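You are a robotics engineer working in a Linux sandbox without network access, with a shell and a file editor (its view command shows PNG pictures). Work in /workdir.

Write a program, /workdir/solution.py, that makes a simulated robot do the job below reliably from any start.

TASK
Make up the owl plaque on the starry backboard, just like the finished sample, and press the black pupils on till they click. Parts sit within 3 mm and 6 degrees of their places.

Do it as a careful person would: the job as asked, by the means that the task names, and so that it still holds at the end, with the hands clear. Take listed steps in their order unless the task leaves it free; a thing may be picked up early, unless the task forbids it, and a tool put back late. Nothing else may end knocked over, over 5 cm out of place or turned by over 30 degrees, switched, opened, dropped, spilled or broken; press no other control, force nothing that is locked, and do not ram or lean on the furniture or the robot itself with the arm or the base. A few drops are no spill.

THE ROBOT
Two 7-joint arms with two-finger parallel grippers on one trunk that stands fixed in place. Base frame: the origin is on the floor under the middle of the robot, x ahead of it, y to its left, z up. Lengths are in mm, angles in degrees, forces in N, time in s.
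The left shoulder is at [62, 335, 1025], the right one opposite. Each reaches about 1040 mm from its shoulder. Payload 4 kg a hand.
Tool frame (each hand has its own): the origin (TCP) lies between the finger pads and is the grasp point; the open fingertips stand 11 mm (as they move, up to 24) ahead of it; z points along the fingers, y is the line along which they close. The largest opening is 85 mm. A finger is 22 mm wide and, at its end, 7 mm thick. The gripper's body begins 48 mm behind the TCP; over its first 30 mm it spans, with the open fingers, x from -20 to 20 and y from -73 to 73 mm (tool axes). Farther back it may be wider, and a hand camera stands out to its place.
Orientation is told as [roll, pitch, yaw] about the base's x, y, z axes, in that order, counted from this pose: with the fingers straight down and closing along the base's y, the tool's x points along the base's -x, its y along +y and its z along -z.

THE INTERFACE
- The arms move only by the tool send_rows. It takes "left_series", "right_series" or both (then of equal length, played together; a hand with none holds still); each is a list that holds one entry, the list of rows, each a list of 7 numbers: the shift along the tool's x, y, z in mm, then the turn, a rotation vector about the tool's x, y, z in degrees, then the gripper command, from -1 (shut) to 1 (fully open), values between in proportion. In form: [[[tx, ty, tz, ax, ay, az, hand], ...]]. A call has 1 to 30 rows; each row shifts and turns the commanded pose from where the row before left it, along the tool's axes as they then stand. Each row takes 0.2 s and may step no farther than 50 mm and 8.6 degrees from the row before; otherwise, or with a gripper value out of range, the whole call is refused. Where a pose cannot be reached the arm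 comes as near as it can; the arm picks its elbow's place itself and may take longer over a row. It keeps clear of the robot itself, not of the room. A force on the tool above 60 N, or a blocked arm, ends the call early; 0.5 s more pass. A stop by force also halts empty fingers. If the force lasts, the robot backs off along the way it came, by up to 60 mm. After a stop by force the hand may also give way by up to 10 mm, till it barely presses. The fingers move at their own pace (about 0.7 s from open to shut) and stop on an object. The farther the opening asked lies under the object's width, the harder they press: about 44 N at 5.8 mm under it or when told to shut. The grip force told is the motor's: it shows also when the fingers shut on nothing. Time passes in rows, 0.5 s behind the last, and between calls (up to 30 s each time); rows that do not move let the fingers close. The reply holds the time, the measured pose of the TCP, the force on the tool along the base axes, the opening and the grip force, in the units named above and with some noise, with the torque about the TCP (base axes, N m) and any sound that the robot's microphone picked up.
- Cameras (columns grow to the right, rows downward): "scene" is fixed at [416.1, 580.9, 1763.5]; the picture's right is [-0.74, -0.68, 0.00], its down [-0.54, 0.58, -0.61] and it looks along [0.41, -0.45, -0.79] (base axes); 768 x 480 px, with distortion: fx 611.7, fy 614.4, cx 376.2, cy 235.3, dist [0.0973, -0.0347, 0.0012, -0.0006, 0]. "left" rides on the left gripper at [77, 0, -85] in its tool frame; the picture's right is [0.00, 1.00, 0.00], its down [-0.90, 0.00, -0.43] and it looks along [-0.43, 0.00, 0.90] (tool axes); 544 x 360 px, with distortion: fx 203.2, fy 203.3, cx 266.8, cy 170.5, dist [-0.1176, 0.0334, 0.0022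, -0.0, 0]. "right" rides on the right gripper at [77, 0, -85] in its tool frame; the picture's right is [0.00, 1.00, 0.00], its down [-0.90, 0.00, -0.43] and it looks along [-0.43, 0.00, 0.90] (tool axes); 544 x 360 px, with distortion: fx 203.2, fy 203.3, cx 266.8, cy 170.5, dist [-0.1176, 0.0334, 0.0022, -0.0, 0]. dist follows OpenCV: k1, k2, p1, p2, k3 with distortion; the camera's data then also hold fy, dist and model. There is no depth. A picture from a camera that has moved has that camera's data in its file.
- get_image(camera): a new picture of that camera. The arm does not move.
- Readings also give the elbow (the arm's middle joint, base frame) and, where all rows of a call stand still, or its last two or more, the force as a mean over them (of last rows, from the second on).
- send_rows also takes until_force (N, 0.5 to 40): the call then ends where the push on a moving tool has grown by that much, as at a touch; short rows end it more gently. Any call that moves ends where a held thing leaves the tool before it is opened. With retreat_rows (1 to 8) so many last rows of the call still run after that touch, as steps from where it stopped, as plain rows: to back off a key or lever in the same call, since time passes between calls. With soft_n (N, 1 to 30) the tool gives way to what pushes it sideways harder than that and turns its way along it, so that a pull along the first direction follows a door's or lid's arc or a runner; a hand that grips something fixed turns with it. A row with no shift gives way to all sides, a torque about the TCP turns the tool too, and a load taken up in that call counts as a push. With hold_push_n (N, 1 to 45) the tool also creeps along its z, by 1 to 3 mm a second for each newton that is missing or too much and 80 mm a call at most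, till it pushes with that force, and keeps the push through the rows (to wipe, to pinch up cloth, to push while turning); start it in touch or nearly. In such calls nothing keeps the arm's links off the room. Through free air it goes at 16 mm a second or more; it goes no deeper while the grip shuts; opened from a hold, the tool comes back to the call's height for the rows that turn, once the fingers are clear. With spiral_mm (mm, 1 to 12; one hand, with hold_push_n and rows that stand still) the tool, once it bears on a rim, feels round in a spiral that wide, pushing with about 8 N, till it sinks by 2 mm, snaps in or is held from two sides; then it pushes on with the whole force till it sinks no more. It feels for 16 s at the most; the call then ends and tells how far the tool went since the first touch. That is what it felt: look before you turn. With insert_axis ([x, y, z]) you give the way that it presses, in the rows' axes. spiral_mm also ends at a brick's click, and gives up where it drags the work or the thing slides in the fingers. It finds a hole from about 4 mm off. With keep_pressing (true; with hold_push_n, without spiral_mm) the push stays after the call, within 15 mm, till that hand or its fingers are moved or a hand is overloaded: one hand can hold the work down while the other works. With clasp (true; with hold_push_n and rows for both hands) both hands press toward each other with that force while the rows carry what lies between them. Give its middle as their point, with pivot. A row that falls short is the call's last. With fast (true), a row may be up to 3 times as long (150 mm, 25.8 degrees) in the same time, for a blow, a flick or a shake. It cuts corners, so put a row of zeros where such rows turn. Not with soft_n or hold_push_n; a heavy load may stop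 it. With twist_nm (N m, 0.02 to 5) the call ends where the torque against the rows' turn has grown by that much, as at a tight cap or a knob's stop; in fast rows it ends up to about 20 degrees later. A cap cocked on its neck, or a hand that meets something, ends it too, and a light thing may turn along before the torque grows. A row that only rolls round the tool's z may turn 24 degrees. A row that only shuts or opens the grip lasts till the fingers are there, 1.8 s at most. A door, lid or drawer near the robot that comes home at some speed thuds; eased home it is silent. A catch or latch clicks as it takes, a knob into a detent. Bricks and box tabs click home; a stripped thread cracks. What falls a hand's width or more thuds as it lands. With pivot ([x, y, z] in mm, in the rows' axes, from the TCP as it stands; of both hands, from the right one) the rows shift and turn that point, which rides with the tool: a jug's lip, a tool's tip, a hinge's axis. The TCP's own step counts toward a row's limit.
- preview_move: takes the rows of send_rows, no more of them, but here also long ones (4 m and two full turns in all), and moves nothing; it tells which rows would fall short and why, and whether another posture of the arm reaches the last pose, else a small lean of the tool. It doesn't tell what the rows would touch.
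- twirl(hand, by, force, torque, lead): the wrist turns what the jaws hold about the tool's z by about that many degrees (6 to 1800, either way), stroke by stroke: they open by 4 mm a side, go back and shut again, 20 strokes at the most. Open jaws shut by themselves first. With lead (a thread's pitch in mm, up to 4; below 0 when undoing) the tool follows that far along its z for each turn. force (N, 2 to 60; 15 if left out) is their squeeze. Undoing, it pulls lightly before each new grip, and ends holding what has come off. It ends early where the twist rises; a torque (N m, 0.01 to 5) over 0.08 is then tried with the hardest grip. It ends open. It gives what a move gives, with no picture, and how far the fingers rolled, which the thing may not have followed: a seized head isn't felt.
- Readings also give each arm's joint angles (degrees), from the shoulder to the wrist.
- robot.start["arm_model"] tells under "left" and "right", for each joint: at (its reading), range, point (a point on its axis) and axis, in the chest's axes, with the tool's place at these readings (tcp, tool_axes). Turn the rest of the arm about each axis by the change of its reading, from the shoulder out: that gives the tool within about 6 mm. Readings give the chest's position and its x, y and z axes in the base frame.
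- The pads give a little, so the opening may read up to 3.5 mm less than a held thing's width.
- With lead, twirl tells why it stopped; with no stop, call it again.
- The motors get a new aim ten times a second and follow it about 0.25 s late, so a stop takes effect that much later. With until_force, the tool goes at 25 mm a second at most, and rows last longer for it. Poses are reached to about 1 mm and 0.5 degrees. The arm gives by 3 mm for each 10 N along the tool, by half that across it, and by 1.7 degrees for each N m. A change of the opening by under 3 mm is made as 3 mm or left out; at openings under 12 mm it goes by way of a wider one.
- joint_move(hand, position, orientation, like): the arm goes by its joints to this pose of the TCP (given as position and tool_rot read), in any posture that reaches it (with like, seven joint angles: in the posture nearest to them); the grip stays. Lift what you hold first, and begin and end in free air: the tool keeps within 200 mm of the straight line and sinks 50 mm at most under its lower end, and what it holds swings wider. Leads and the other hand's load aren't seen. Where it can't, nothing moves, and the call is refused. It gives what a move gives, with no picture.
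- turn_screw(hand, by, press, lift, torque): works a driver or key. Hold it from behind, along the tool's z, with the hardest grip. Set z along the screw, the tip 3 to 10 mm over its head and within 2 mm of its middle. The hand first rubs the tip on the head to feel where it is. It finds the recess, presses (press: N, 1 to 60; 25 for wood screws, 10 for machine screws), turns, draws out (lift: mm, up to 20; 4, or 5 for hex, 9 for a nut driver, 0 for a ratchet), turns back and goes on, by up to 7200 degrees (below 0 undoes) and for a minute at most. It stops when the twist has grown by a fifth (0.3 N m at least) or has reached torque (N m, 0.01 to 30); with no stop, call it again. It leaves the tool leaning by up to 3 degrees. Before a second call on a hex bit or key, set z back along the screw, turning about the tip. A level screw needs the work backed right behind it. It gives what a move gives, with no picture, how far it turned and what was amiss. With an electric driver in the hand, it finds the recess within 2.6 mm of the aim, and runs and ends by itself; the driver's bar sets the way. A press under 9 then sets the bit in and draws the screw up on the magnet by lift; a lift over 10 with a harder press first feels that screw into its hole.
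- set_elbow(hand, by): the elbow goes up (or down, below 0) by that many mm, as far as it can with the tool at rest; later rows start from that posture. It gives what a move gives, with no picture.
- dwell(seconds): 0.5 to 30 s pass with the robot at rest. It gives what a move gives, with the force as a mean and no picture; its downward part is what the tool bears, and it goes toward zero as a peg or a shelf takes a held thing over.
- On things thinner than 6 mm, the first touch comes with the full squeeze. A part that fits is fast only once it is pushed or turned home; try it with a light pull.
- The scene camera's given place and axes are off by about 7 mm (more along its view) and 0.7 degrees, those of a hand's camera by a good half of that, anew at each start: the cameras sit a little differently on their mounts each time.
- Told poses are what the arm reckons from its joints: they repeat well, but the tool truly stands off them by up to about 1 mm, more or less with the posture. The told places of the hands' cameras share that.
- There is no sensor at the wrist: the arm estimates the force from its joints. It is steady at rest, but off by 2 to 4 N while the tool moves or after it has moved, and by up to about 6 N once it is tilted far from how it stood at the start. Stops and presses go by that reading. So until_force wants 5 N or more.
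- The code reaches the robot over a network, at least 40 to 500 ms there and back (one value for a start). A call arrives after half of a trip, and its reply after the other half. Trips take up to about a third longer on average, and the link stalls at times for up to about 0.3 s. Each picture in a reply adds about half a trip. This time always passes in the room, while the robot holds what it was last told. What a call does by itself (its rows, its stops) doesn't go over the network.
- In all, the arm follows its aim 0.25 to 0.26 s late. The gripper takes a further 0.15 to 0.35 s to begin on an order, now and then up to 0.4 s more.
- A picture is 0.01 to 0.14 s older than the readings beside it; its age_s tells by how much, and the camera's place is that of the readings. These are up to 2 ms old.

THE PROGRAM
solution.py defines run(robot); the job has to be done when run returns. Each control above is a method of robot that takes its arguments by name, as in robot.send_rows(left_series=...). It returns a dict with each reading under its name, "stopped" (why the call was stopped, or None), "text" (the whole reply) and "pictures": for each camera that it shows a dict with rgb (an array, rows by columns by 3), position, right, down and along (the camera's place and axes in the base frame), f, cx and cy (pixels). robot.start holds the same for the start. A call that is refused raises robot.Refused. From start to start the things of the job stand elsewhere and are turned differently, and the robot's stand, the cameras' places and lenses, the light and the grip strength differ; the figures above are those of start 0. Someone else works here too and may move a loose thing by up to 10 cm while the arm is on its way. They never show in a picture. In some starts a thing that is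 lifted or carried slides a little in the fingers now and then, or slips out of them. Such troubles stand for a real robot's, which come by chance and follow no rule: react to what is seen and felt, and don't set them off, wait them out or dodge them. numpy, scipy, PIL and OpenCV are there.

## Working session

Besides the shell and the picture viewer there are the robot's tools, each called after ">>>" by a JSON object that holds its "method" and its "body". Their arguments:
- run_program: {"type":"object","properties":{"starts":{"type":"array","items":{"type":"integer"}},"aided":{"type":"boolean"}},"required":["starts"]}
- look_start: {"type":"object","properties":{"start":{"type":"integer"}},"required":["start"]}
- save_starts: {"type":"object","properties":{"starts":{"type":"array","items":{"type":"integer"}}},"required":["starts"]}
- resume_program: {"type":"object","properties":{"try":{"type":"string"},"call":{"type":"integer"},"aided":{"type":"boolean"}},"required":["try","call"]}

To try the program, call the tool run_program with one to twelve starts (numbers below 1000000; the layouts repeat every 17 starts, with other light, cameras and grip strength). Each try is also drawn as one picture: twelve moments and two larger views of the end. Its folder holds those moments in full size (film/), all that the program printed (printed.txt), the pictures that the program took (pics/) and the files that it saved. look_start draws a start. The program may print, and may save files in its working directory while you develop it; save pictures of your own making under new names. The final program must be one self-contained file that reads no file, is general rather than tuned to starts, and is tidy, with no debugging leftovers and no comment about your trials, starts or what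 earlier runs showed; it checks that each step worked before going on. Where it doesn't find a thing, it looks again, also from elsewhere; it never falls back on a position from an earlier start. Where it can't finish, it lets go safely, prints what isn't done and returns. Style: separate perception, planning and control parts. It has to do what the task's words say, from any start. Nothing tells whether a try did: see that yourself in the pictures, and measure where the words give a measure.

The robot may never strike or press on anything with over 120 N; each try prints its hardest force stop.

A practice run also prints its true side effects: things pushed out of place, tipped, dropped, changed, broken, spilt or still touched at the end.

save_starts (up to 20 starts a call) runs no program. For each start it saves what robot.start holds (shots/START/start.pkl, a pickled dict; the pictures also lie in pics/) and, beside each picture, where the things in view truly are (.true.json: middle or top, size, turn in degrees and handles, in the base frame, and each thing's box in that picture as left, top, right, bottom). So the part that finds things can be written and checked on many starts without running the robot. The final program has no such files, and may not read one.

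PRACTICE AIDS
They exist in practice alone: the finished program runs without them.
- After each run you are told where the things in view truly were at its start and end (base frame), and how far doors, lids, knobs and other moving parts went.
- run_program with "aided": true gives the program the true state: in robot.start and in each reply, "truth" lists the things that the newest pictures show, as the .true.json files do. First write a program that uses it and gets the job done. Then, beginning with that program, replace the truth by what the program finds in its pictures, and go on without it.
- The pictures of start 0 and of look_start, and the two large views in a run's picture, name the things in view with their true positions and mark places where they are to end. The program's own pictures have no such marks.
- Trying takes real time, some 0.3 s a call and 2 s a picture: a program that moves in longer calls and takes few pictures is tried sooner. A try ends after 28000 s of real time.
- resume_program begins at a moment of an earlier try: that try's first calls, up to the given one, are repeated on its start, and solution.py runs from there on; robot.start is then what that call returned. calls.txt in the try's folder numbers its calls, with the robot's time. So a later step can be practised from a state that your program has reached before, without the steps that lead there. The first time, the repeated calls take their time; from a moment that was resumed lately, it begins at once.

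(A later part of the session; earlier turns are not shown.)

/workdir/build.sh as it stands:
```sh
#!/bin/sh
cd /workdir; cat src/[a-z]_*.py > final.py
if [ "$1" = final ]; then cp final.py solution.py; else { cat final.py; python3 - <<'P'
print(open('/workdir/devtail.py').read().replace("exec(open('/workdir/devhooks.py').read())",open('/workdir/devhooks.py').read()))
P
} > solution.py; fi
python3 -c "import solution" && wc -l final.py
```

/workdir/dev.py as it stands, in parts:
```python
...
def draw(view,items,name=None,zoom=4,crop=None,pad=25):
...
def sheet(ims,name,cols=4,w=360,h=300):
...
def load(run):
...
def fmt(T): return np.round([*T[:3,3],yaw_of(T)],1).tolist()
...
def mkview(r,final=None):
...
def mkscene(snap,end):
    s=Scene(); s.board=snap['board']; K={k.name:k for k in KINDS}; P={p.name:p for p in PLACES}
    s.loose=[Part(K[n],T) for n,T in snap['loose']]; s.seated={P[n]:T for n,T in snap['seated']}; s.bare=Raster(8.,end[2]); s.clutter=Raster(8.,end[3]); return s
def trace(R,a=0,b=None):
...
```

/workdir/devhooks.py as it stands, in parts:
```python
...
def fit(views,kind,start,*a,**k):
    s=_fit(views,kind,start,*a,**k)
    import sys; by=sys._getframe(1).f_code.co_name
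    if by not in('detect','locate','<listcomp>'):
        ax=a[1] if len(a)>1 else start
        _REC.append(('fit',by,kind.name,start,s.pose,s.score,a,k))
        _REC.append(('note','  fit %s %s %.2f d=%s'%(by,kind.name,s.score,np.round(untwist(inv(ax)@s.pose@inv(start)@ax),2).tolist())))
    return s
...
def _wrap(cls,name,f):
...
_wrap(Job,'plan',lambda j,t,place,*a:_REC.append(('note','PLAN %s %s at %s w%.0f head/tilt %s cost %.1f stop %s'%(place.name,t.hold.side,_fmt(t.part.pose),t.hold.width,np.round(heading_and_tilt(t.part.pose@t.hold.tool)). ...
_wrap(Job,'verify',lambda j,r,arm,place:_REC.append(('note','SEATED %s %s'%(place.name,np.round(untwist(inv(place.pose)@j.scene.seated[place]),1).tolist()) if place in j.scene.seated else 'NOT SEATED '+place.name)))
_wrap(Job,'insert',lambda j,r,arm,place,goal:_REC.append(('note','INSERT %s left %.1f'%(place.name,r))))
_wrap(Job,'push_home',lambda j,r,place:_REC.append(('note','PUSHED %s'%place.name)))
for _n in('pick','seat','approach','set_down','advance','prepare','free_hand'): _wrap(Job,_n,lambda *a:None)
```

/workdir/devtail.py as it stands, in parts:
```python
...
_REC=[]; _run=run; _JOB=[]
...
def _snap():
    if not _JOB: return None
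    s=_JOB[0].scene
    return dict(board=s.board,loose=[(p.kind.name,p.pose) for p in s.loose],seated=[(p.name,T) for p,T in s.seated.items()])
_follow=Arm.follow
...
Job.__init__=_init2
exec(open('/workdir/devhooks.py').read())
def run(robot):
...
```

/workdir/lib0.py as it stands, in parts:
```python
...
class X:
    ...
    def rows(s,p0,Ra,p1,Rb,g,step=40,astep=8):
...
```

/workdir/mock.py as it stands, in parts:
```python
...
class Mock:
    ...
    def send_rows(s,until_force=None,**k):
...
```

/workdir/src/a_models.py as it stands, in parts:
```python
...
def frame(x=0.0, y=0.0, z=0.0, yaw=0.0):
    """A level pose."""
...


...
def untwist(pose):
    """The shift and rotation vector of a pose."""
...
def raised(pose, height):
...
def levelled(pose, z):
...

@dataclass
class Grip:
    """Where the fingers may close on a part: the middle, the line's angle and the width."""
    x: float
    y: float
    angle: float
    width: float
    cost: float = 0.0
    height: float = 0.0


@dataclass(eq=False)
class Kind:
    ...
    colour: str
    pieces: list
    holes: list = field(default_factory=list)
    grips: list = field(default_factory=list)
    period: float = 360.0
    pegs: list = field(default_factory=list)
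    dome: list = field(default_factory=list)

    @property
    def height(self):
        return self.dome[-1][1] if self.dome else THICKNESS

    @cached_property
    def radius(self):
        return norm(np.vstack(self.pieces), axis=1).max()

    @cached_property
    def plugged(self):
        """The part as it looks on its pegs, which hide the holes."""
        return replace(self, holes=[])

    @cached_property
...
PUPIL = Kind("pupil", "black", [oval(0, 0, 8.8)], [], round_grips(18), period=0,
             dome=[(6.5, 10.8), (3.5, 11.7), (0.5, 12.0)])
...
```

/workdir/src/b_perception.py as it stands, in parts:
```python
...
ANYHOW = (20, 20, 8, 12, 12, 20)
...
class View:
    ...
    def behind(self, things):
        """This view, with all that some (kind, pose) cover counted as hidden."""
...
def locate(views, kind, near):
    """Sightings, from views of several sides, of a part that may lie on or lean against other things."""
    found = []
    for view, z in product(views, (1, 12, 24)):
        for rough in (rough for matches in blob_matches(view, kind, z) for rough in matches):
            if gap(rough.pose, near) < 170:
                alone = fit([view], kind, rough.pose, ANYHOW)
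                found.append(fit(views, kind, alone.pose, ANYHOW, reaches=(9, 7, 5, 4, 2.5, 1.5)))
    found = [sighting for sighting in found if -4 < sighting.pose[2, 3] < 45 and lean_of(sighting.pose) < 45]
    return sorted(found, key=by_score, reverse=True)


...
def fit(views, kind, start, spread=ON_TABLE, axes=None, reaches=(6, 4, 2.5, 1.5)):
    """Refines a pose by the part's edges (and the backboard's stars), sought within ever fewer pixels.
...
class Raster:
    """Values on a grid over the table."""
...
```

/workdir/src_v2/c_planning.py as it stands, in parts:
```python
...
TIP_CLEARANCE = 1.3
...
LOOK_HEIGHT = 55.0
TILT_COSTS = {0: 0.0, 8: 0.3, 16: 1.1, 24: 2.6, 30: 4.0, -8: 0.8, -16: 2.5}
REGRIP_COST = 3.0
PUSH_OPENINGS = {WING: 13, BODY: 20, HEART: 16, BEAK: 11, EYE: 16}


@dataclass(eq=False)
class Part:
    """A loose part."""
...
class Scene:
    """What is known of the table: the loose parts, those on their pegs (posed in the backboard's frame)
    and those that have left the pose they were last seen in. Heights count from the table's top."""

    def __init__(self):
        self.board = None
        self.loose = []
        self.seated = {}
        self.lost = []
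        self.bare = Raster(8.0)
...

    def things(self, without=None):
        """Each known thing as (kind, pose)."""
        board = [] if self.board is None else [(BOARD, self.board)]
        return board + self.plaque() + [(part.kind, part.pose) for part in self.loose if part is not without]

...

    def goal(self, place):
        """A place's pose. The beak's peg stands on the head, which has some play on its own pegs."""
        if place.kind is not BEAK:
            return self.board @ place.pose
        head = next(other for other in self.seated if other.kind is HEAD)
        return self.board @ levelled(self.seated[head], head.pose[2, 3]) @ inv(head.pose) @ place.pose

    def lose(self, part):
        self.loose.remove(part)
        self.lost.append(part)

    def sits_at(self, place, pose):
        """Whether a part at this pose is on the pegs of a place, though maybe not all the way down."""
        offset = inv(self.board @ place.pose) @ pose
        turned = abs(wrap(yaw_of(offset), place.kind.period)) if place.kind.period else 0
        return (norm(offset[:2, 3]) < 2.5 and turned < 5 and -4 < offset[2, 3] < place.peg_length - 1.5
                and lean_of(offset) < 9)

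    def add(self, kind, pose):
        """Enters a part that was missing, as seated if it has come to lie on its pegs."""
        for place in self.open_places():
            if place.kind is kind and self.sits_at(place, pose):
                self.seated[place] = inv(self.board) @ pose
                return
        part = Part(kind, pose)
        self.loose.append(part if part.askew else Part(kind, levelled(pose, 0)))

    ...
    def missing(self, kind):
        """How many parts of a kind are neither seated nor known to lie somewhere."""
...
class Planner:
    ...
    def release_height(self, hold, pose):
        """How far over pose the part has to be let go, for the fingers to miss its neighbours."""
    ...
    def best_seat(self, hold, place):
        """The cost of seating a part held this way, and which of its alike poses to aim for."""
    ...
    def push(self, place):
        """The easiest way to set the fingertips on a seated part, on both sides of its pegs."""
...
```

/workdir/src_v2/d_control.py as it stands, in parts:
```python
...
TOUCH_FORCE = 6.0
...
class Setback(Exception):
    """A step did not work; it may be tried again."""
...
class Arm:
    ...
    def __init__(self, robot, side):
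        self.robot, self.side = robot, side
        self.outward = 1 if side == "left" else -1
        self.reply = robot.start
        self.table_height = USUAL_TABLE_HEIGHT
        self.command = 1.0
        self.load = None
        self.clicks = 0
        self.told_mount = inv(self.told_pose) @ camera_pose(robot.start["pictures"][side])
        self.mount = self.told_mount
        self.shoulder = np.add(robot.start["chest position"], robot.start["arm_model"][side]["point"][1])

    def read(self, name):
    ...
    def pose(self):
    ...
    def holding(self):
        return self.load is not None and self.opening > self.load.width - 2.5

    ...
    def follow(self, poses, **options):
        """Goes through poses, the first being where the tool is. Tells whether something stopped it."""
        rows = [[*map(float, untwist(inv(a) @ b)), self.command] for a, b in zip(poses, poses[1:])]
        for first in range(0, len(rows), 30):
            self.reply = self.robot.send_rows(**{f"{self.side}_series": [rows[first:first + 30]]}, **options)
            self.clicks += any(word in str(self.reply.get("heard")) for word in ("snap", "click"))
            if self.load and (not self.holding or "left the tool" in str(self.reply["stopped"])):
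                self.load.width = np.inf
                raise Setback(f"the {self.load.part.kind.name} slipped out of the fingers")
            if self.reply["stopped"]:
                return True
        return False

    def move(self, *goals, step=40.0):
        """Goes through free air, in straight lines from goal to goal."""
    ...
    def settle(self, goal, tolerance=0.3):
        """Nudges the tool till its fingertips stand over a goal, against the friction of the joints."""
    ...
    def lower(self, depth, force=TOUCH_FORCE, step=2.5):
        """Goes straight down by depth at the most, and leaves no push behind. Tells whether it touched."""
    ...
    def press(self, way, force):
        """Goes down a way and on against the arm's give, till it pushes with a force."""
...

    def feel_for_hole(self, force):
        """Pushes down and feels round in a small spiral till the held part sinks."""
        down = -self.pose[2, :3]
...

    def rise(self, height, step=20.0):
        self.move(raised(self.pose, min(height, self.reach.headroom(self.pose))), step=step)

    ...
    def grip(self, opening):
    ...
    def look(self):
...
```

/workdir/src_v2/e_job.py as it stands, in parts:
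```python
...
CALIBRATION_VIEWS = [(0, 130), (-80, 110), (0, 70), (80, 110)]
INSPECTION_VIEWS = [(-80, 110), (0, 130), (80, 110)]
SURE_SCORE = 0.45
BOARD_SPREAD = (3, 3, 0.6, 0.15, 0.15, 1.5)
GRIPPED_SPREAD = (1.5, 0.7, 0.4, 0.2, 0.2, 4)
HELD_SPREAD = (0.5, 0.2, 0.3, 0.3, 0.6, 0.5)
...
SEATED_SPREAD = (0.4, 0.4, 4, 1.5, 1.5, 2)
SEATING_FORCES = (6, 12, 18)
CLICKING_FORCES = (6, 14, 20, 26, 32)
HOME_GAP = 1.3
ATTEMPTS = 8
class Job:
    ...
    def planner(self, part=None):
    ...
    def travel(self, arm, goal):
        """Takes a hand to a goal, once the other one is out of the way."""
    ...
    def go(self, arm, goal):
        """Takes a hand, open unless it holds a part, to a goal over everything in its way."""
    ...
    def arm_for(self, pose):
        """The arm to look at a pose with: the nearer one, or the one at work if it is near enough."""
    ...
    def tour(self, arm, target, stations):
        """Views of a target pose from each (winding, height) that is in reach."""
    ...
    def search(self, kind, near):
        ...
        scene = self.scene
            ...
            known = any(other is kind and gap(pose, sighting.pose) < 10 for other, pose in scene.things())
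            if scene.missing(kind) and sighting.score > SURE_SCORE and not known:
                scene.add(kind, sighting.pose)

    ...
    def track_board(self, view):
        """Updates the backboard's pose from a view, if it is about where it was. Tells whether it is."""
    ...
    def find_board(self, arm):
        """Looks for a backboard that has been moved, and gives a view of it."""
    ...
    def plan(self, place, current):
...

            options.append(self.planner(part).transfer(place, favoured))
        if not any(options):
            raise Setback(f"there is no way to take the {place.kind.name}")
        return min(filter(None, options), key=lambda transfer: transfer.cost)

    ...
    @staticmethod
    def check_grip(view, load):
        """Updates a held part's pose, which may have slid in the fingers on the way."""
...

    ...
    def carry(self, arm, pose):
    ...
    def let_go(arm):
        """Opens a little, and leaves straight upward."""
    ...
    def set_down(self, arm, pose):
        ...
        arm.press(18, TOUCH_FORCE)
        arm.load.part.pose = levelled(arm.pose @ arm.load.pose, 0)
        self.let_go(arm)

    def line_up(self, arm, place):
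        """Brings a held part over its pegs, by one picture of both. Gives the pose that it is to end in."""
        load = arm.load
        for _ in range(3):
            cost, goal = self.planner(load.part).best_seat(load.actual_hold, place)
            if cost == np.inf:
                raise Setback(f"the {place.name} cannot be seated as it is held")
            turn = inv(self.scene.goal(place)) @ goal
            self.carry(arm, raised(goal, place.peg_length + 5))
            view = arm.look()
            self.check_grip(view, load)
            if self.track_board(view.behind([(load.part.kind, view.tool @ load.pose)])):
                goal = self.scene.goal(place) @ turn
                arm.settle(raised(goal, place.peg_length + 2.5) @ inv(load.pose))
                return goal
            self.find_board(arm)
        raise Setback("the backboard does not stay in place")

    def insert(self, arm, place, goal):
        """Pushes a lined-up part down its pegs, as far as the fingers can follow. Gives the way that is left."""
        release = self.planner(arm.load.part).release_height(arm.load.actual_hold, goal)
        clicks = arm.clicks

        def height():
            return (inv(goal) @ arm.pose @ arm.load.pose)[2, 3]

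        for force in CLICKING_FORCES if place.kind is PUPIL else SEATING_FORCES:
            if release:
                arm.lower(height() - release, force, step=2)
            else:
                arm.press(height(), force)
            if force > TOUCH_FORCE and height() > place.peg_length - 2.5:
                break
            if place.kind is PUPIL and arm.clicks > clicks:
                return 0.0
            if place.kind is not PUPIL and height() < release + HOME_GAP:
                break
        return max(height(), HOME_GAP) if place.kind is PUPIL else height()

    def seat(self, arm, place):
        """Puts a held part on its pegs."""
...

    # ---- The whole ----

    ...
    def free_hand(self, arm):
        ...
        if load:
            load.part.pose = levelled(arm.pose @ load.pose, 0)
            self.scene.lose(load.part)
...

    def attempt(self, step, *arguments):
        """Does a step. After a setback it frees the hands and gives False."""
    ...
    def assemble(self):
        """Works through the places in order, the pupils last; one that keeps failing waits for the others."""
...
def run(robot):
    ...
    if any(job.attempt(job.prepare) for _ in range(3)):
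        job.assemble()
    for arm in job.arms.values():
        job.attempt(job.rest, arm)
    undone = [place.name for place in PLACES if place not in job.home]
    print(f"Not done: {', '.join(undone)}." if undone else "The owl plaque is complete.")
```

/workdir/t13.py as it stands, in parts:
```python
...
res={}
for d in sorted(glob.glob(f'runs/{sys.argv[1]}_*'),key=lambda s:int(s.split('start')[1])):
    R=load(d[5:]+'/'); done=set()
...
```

```bash
cd /workdir && python3 - <<'E'
from dev import *
ims=[]
for s,i in((7,575),(14,102)):
    R=load(f'012_start{s}/'); shots=[r for r in R[:i] if r[0]=='shot'][-3:]; V=[mkview(r) for r in shots]
    near=frame(*{7:(549.8,-257),14:(598.5,43.6)}[s])
    L=locate(V,PUPIL,near); b=L[0]; flat=fit(V,PUPIL,levelled(b.pose,0))
    print(fmt(b.pose),b.score,fmt(flat.pose),flat.score,[round(fit([v],PUPIL,levelled(b.pose,0)).score,2) for v in V])
    for v in V: ims.append(draw(v,[(PUPIL,flat.pose)],zoom=8,pad=10))
sheet(ims,'v/a.png',6,260,260)
E
```

```text
[544.8, -196.3, 0.1, -5.3] 0.9593743835797113 [544.6, -196.7, 0.1, -1.4] 0.921844004708812 [np.float64(1.0), np.float64(1.0), np.float64(0.89)]
[669.1, 84.4, 0.2, -2.3] 0.983836680978714 [668.7, 84.2, 0.2, 3.8] 0.9683948687126626 [np.float64(1.0), np.float64(0.99), np.float64(0.96)]
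```

View /workdir/v/a.png

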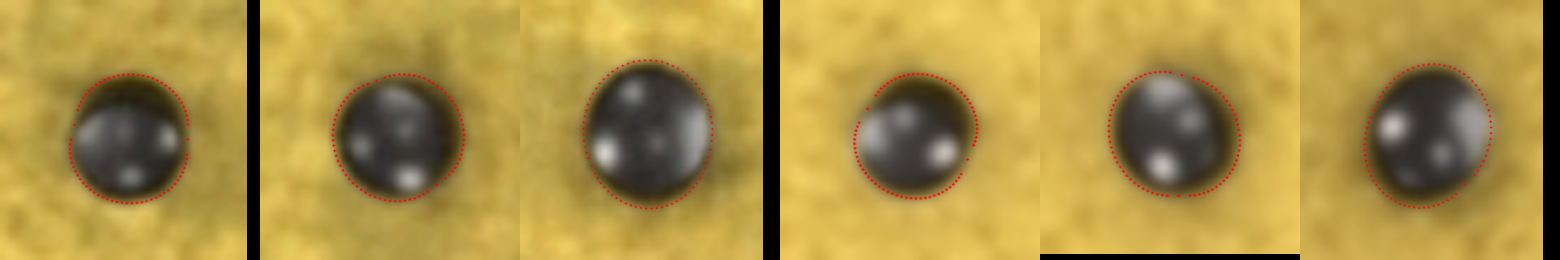

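```bash
cd /workdir && cat > ed.py <<'E'
def sub(f,a,b,n=1):
    s=open(f).read(); assert s.count(a)>=1,(f,a); assert n==0 or s.count(a)==n,(f,a,s.count(a)); open(f,'w').write(s.replace(a,b))
def cut(f,a,b,new):
    s=open(f).read(); i=s.index(a); j=s.index(b,i); open(f,'w').write(s[:i]+new+s[j:])
A,B,C,D,J=[f'/workdir/src/{x}.py' for x in('a_models','b_perception','c_planning','d_control','e_job')]
E
python3 - <<'E'
from ed import *
sub(B,"""                found.append(fit(views, kind, alone.pose, ANYHOW, reaches=(9, 7, 5, 4, 2.5, 1.5)))
""","""                free = fit(views, kind, alone.pose, ANYHOW, reaches=(9, 7, 5, 4, 2.5, 1.5))
                flat = fit(views, kind, levelled(free.pose, 0))
                found.append(flat if flat.score > free.score - 0.08 else free)
""")
# ---- planning
cut(C,'    """What is known of the table','    def things(','''    """What is known of the table: the loose parts, the places whose parts are on their pegs, and the
    parts that have left the pose they were last seen in. Heights count from the table's top."""

    def __init__(self):
        self.board = None
        self.loose = []
        self.seated = []
        self.lost = []
        self.bare = Raster(8.0)
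        self.clutter = Raster(8.0)

    def goal(self, place):
        return self.board @ place.pose

    def plaque(self):
        """Each seated part as (kind, pose)."""
        return [(place.kind, self.goal(place)) for place in self.seated]

''')
cut(C,'''    def goal(self, place):
        """A place's pose. The beak''','    def lose(','')
sub(C,'''        self.lost.append(part)

''','''        self.lost.append(part)

    def unseat(self, place):
        self.seated.remove(place)
        self.lost.append(Part(place.kind, self.goal(place)))

''')
sub(C,"offset = inv(self.board @ place.pose) @ pose","offset = inv(self.goal(place)) @ pose")
sub(C,"                self.seated[place] = inv(self.board) @ pose\n","                self.seated.append(place)\n")
sub(C,"REGRIP_COST = 3.0\n","REGRIP_COST = 3.0\nAIM_ERROR = 0.7\nCATCH_RADIUS = 0.8\n")
sub(C,'''@dataclass
class Transfer:''','''def next_aim(misses):
    """The offset from a seat that is likeliest to catch the pegs, once the part has missed them at others."""
    spots = np.array(list(product(np.linspace(-2.4, 2.4, 25), repeat=2)))
    chance = np.exp(-0.5 * (norm(spots, axis=1) / AIM_ERROR) ** 2)
    for miss in misses:
        chance *= 1 - 0.9 * np.exp(-(norm(spots - miss, axis=1) / CATCH_RADIUS) ** 4)
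    catches = norm(spots[:, None] - spots[None], axis=2) < CATCH_RADIUS + 0.05
    return spots[np.argmax(catches @ chance)]


@dataclass
class Seat:
    """The pose that a held part is to end in, and how far over it the fingers have to let go."""
    place: Place
    pose: np.ndarray
    release: float


@dataclass
class Transfer:''')
# ---- control
sub(D,"    width: float\n\n    @property\n    def actual_hold","    width: float\n    slipped: bool = False\n\n    @property\n    def actual_hold")
sub(D,"return self.load is not None and self.opening > self.load.width - 2.5","return self.load is not None and not self.load.slipped and self.opening > self.load.width - 2.5")
sub(D,"self.load.width = np.inf","self.load.slipped = True")
sub(D,"        self.clicks = 0\n","        self.heard_click = False\n")
sub(D,"""            self.reply = self.robot.send_rows(**{f"{self.side}_series": [rows[first:first + 30]]}, **options)
            self.clicks += any(""","""            try:
                self.reply = self.robot.send_rows(**{f"{self.side}_series": [rows[first:first + 30]]}, **options)
            except self.robot.Refused as refusal:
                raise Setback(f"the {self.side} arm refused a move: {refusal}") from refusal
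            self.heard_click |= any(""")
cut(D,"    def feel_for_hole","    def rise(","")
sub(D,'''    @property
    def reach(self):''','''    @property
    def load_pose(self):
        return self.pose @ self.load.pose

    @property
    def reach(self):''')
# ---- job
sub(J,"SURE_SCORE = 0.45\n","SURE_SCORE = 0.45\nFOUND_SCORE = 0.6\n")
sub(J,"SEATING_FORCES = (6, 12, 18)\nCLICKING_FORCES = (6, 14, 20, 26, 32)\n","SEATING_FORCES = (12, 18)\nCLICKING_FORCES = (14, 20, 26, 32)\n")
sub(J,"if scene.missing(kind) and sighting.score > SURE_SCORE and not known","if scene.missing(kind) and sighting.score > FOUND_SCORE and not known")
sub(J,"""        if not any(options):
            raise""","""        if not any(options):
            self.scene.lose(parts[0])
            raise""")
sub(J,"arm.load.part.pose = levelled(arm.pose @ arm.load.pose, 0)","arm.load.part.pose = levelled(arm.load_pose, 0)")
sub(J,"load.part.pose = levelled(arm.pose @ load.pose, 0)","load.part.pose = levelled(arm.load_pose, 0)")
cut(J,"    def line_up(","    # ---- The whole",'''    def line_up(self, arm, place):
        """Brings a held part over its pegs, and finds its seat by one picture of both."""
        load = arm.load
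        for _ in range(3):
            cost, goal = self.planner(load.part).best_seat(load.actual_hold, place)
            if cost == np.inf:
                raise Setback(f"the {place.name} cannot be seated with this grip")
            turn = inv(self.scene.goal(place)) @ goal
            self.carry(arm, raised(goal, place.peg_length + 5))
            view = arm.look()
            self.check_grip(view, load)
            if self.track_board(view.behind([(load.part.kind, view.tool @ load.pose)])):
                goal = self.scene.goal(place) @ turn
                return Seat(place, goal, self.planner(load.part).release_height(load.actual_hold, goal))
            self.find_board(arm)
        raise Setback("the backboard does not stay in place")

    @staticmethod
    def offset(arm, seat):
        """Where a held part is, from its seat."""
        return arm.load_pose[:3, 3] - seat.pose[:3, 3]

    def push_down(self, arm, seat, force):
        """Pushes a held part toward its seat, as far as the fingers may follow. Gives its offset."""
        if seat.release:
            arm.lower(self.offset(arm, seat)[2] - seat.release, force, step=2)
        else:
            arm.press(self.offset(arm, seat)[2], force)
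        return self.offset(arm, seat)

    def engage(self, arm, seat, misses):
        """Lowers a held part lightly till it takes its pegs. Each miss is noted, and shifts the next aim."""
        peg_length = seat.place.peg_length
        for _ in range(3):
            arm.settle(frame(*next_aim(misses), peg_length + 2.5) @ seat.pose @ inv(arm.load.pose))
            offset = self.push_down(arm, seat, TOUCH_FORCE)
            if offset[2] < peg_length - 1.2:
                return True
            misses.append(offset[:2])
            arm.rise(3)
        return False

    def drive(self, arm, seat):
        """Pushes an engaged part ever harder till it is down or clicks. Tells whether it stayed on its pegs."""
        snaps = seat.place.kind is PUPIL
        start = offset = self.offset(arm, seat)
        for force in CLICKING_FORCES if snaps else SEATING_FORCES:
            if arm.heard_click if snaps else offset[2] < seat.release + HOME_GAP:
                break
            offset = self.push_down(arm, seat, force)
            jammed, skidded = offset[2] > seat.place.peg_length - 2.5, norm((offset - start)[:2]) > 2.5
            if (jammed or skidded) and not (snaps and arm.heard_click):
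                arm.rise(seat.place.peg_length + 3 - offset[2], step=5)
                return False
        return True

    def seat(self, arm, place):
        """Puts a held part on its pegs, looking again whenever a few tries have failed."""
        misses = []
        for _ in range(4):
            seat = self.line_up(arm, place)
            arm.heard_click = False
            if self.engage(arm, seat, misses) and self.drive(arm, seat):
                down = arm.heard_click if place.kind is PUPIL else self.offset(arm, seat)[2] < HOME_GAP
                self.scene.loose.remove(arm.load.part)
                self.scene.seated.append(place)
                self.let_go(arm)
                if self.verify(arm, place) < 3.5 and down:
                    self.home.add(place)
                return
        raise Setback(f"the {place.name} would not go on the pegs")

    def height_seen(self, view, place):
        """How far over its place a view shows a part to sit on its pegs; None if it does not show it there."""
        goal = self.scene.goal(place)
        view = view.behind([(kind, pose) for kind, pose in self.scene.plaque() if pose[2, 3] > goal[2, 3] + 4])
        sightings = [fit([view], place.kind.plugged, raised(goal, height), SEATED_SPREAD)
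                     for height in np.arange(0, place.peg_length - 1, 6)]
        best = max(sightings, key=by_score)
        if best.score > SURE_SCORE and self.scene.sits_at(place, best.pose):
            return best.pose[2, 3] - goal[2, 3]
        return None

    def verify(self, arm, place):
        """Checks by a picture that a part has stayed on its pegs. Gives its height over its place."""
        view = arm.look()
        if not self.track_board(view):
            view = self.find_board(arm)
        height = self.height_seen(view, place)
        if height is None:
            self.scene.unseat(place)
            raise Setback(f"the {place.name} cannot be seen on the pegs")
        return height

    def push_home(self, place):
        """Presses a part that is on its pegs with the fingertips, till it is felt to be down or clicks."""
        hold = self.planner().push(place)
        arm = self.arms[hold.side]
        self.travel(arm, raised(self.scene.goal(place) @ hold.tool, LOOK_HEIGHT))
        self.verify(arm, place)
        tool = raised(self.scene.goal(place) @ hold.tool, -TIP_CLEARANCE)
        arm.grip(hold.width)
        arm.move(raised(tool, place.peg_length + 3), step=10)
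        arm.settle(raised(tool, place.peg_length + 3), tolerance=0.6)
        arm.heard_click = False
        for force in TOUCH_FORCE, *(CLICKING_FORCES if place.kind is PUPIL else SEATING_FORCES):
            arm.press(arm.pose[2, 3] - tool[2, 3], force)
            down = arm.pose[2, 3] - tool[2, 3] < HOME_GAP + 0.5
            if arm.heard_click if place.kind is PUPIL else down:
                break
        arm.rise(place.peg_length + 3, step=7)
        self.let_go(arm)
        self.verify(arm, place)
        if not (down or arm.heard_click):
            raise Setback(f"the {place.name} would not go all the way down")
        self.home.add(place)

    def inspect(self):
        """Looks over the whole plaque. A part that no view shows on its pegs counts as lost."""
        scene = self.scene
        unseen = list(scene.seated)
        for view in self.tour(self.arm_for(scene.board), scene.board, CALIBRATION_VIEWS):
            self.track_board(view)
            unseen = [place for place in unseen if self.height_seen(view, place) is None]
            if not unseen:
                return
        for place in unseen:
            scene.unseat(place)
            self.home.discard(place)
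        raise Setback(f"not seen on the plaque: {', '.join(place.name for place in unseen)}")

''')
sub(J,"""        job.assemble()
""","""        job.assemble()
        if not job.attempt(job.inspect):
            job.assemble()
""")
sub('devhooks.py',"""_REC.append(('note','SEATED %s %s'%(place.name,np.round(untwist(inv(place.pose)@j.scene.seated[place]),1).tolist()) if place in j.scene.seated else 'NOT SEATED '+place.name)))""","""_REC.append(('note','SEATED %s %.1f'%(place.name,r))))""")
sub('devhooks.py',"""_wrap(Job,'insert',lambda j,r,arm,place,goal:_REC.append(('note','INSERT %s left %.1f'%(place.name,r))))""","""_wrap(Job,'engage',lambda j,r,arm,seat,m:_REC.append(('note','ENGAGE %s %s %s misses %s at %s rel %.1f'%(seat.place.name,arm.side,r,np.round(m,1).tolist(),np.round(j.offset(arm,seat),1).tolist(),seat.release))))
_wrap(Job,'drive',lambda j,r,arm,seat:_REC.append(('note','DRIVE %s %s at %s %s'%(seat.place.name,r,np.round(j.offset(arm,seat),1).tolist(),'click' if arm.heard_click else ''))))
_wrap(Job,'height_seen',lambda j,r,v,place:None if r is not None else _REC.append(('note','UNSEEN %s'%place.name)))""")
sub('devhooks.py',"'prepare','free_hand')","'prepare','free_hand','inspect')")
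sub('devhooks.py',"if by not in('detect','locate','<listcomp>'):","if by not in('detect','locate','<listcomp>','height_seen'):")
sub('devtail.py',"seated=[(p.name,T) for p,T in s.seated.items()]","seated=[(p.name,p.pose) for p in s.seated]")
sub('dev.py',"s.seated={P[n]:T for n,T in snap['seated']}","s.seated=[P[n] for n,T in snap['seated']]")
E
cat > t8.py <<'E'
from dev import *
import sys,re
for d in sorted(glob.glob(f'runs/{sys.argv[1]}_*'),key=lambda s:int(s.split('start')[1])):
    R=load(d[5:]+'/'); out=[]
    for i,r in enumerate(R):
        if r[0]!='note': continue
        if re.match(r'ENGAGE',r[1]) and 'misses []' not in r[1]: m=re.match(r'ENGAGE (.*) (l|r)\w+ (\w+) misses (.*) at',r[1]); out.append(f'{i} {m[1]} {m[2]} {len(eval(m[4]))}miss'+('' if m[3]=='True' else ' F'))
        if re.match(r'DRIVE.* False|PUSHED|UNSEEN|DRAG|FLIP',r[1]): out.append(f'{i} '+r[1])
        if 'check_grip' in r[1] and 'check_grip' in str(R[i-2][1]):
            a,b=R[i-3],R[i-1]
            if b[5]>a[5]+.15 or a[5]<.6: out.append(f'{i} SLID {a[2]} {a[5]:.2f} '+r[1].split(a[2])[1])
        if re.match('LOCATE',r[1]): out.append(f'{i} '+re.sub(' near [^:]*','',r[1].split('), (')[0][7:]))
        if re.match('SETBACK',r[1]): out.append(f'{i} !'+r[1].split(': ',1)[1][4:60])
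    print(d[9:],'|',' | '.join(out))
E
./build.sh && (python3 mock.py 5 slip1,move2,slide4,onboard6,board9,onboard11 & python3 mock.py 9 nosnap; wait) 2>&1 | tail -30; python3 - <<'E'
import os; os.chdir('/workdir')
from dev import *
m=[]
for _ in range(8): a=next_aim(m); print(np.round(a,1),end=' '); m.append(a)
E
```

```text
1810 final.py
13 things
The owl plaque is complete.
cpu 28 s, sim 318 s, 79 pictures
13 things
  MOCK drop wing [ 480.3 -334.5    0. ] -18 lean 0
Setback: the wing slipped out of the fingers.
  MOCK move wing
Setback: the grip on the wing is 0 mm wide.
Setback: the wing is not where it was seen.
  MOCK slide branch
  MOCK drop body [515.7  81.2  19.5] -54 lean 2
Setback: the body slipped out of the fingers.
  MOCK board
  MOCK drop beak [580.    2.3  16. ] -61 lean 32
Setback: the beak slipped out of the fingers.
The owl plaque is complete.
cpu 39 s, sim 393 s, 99 pictures
[0. 0.] [0. 0.] [-0.2 -0.8] [0.2 0.8] [ 1.  -0.2] [-1.   0.2] [-0.4  1.2] [ 0.4 -1.2] 
```

```bash
cd /workdir && python3 - <<'E'
from ed import *
sub(C,"AIM_ERROR = 0.7\nCATCH_RADIUS = 0.8\n","AIM_ERROR = 0.8\nCATCH_RADIUS = 1.0\n")
sub(C,"axis=2) < CATCH_RADIUS + 0.05","axis=2) < 0.7 * CATCH_RADIUS")
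E
./build.sh; python3 - <<'E'
import os; os.chdir('/workdir')
from dev import *
for first in ([0,0],[.4,-.3]):
    m=[np.array(first)]
    for _ in range(9): a=next_aim(m); print(np.round(a,1),end=' '); m.append(a)
    print()
E
```

```text
1810 final.py
[-1.  0.] [1. 0.] [ 0.  -1.2] [0.  1.2] [-1. -1.] [1. 1.] [-1.  1.] [ 1. -1.] [-1.8  0. ] 
[-0.6  0.4] [0.6 0.8] [-0.6 -0.8] [ 1.2 -0.6] [-0.4  1.4] [-1.4  0. ] [ 0.2 -1.6] [1.4 0.6] [-1.2 -1.2] 
```

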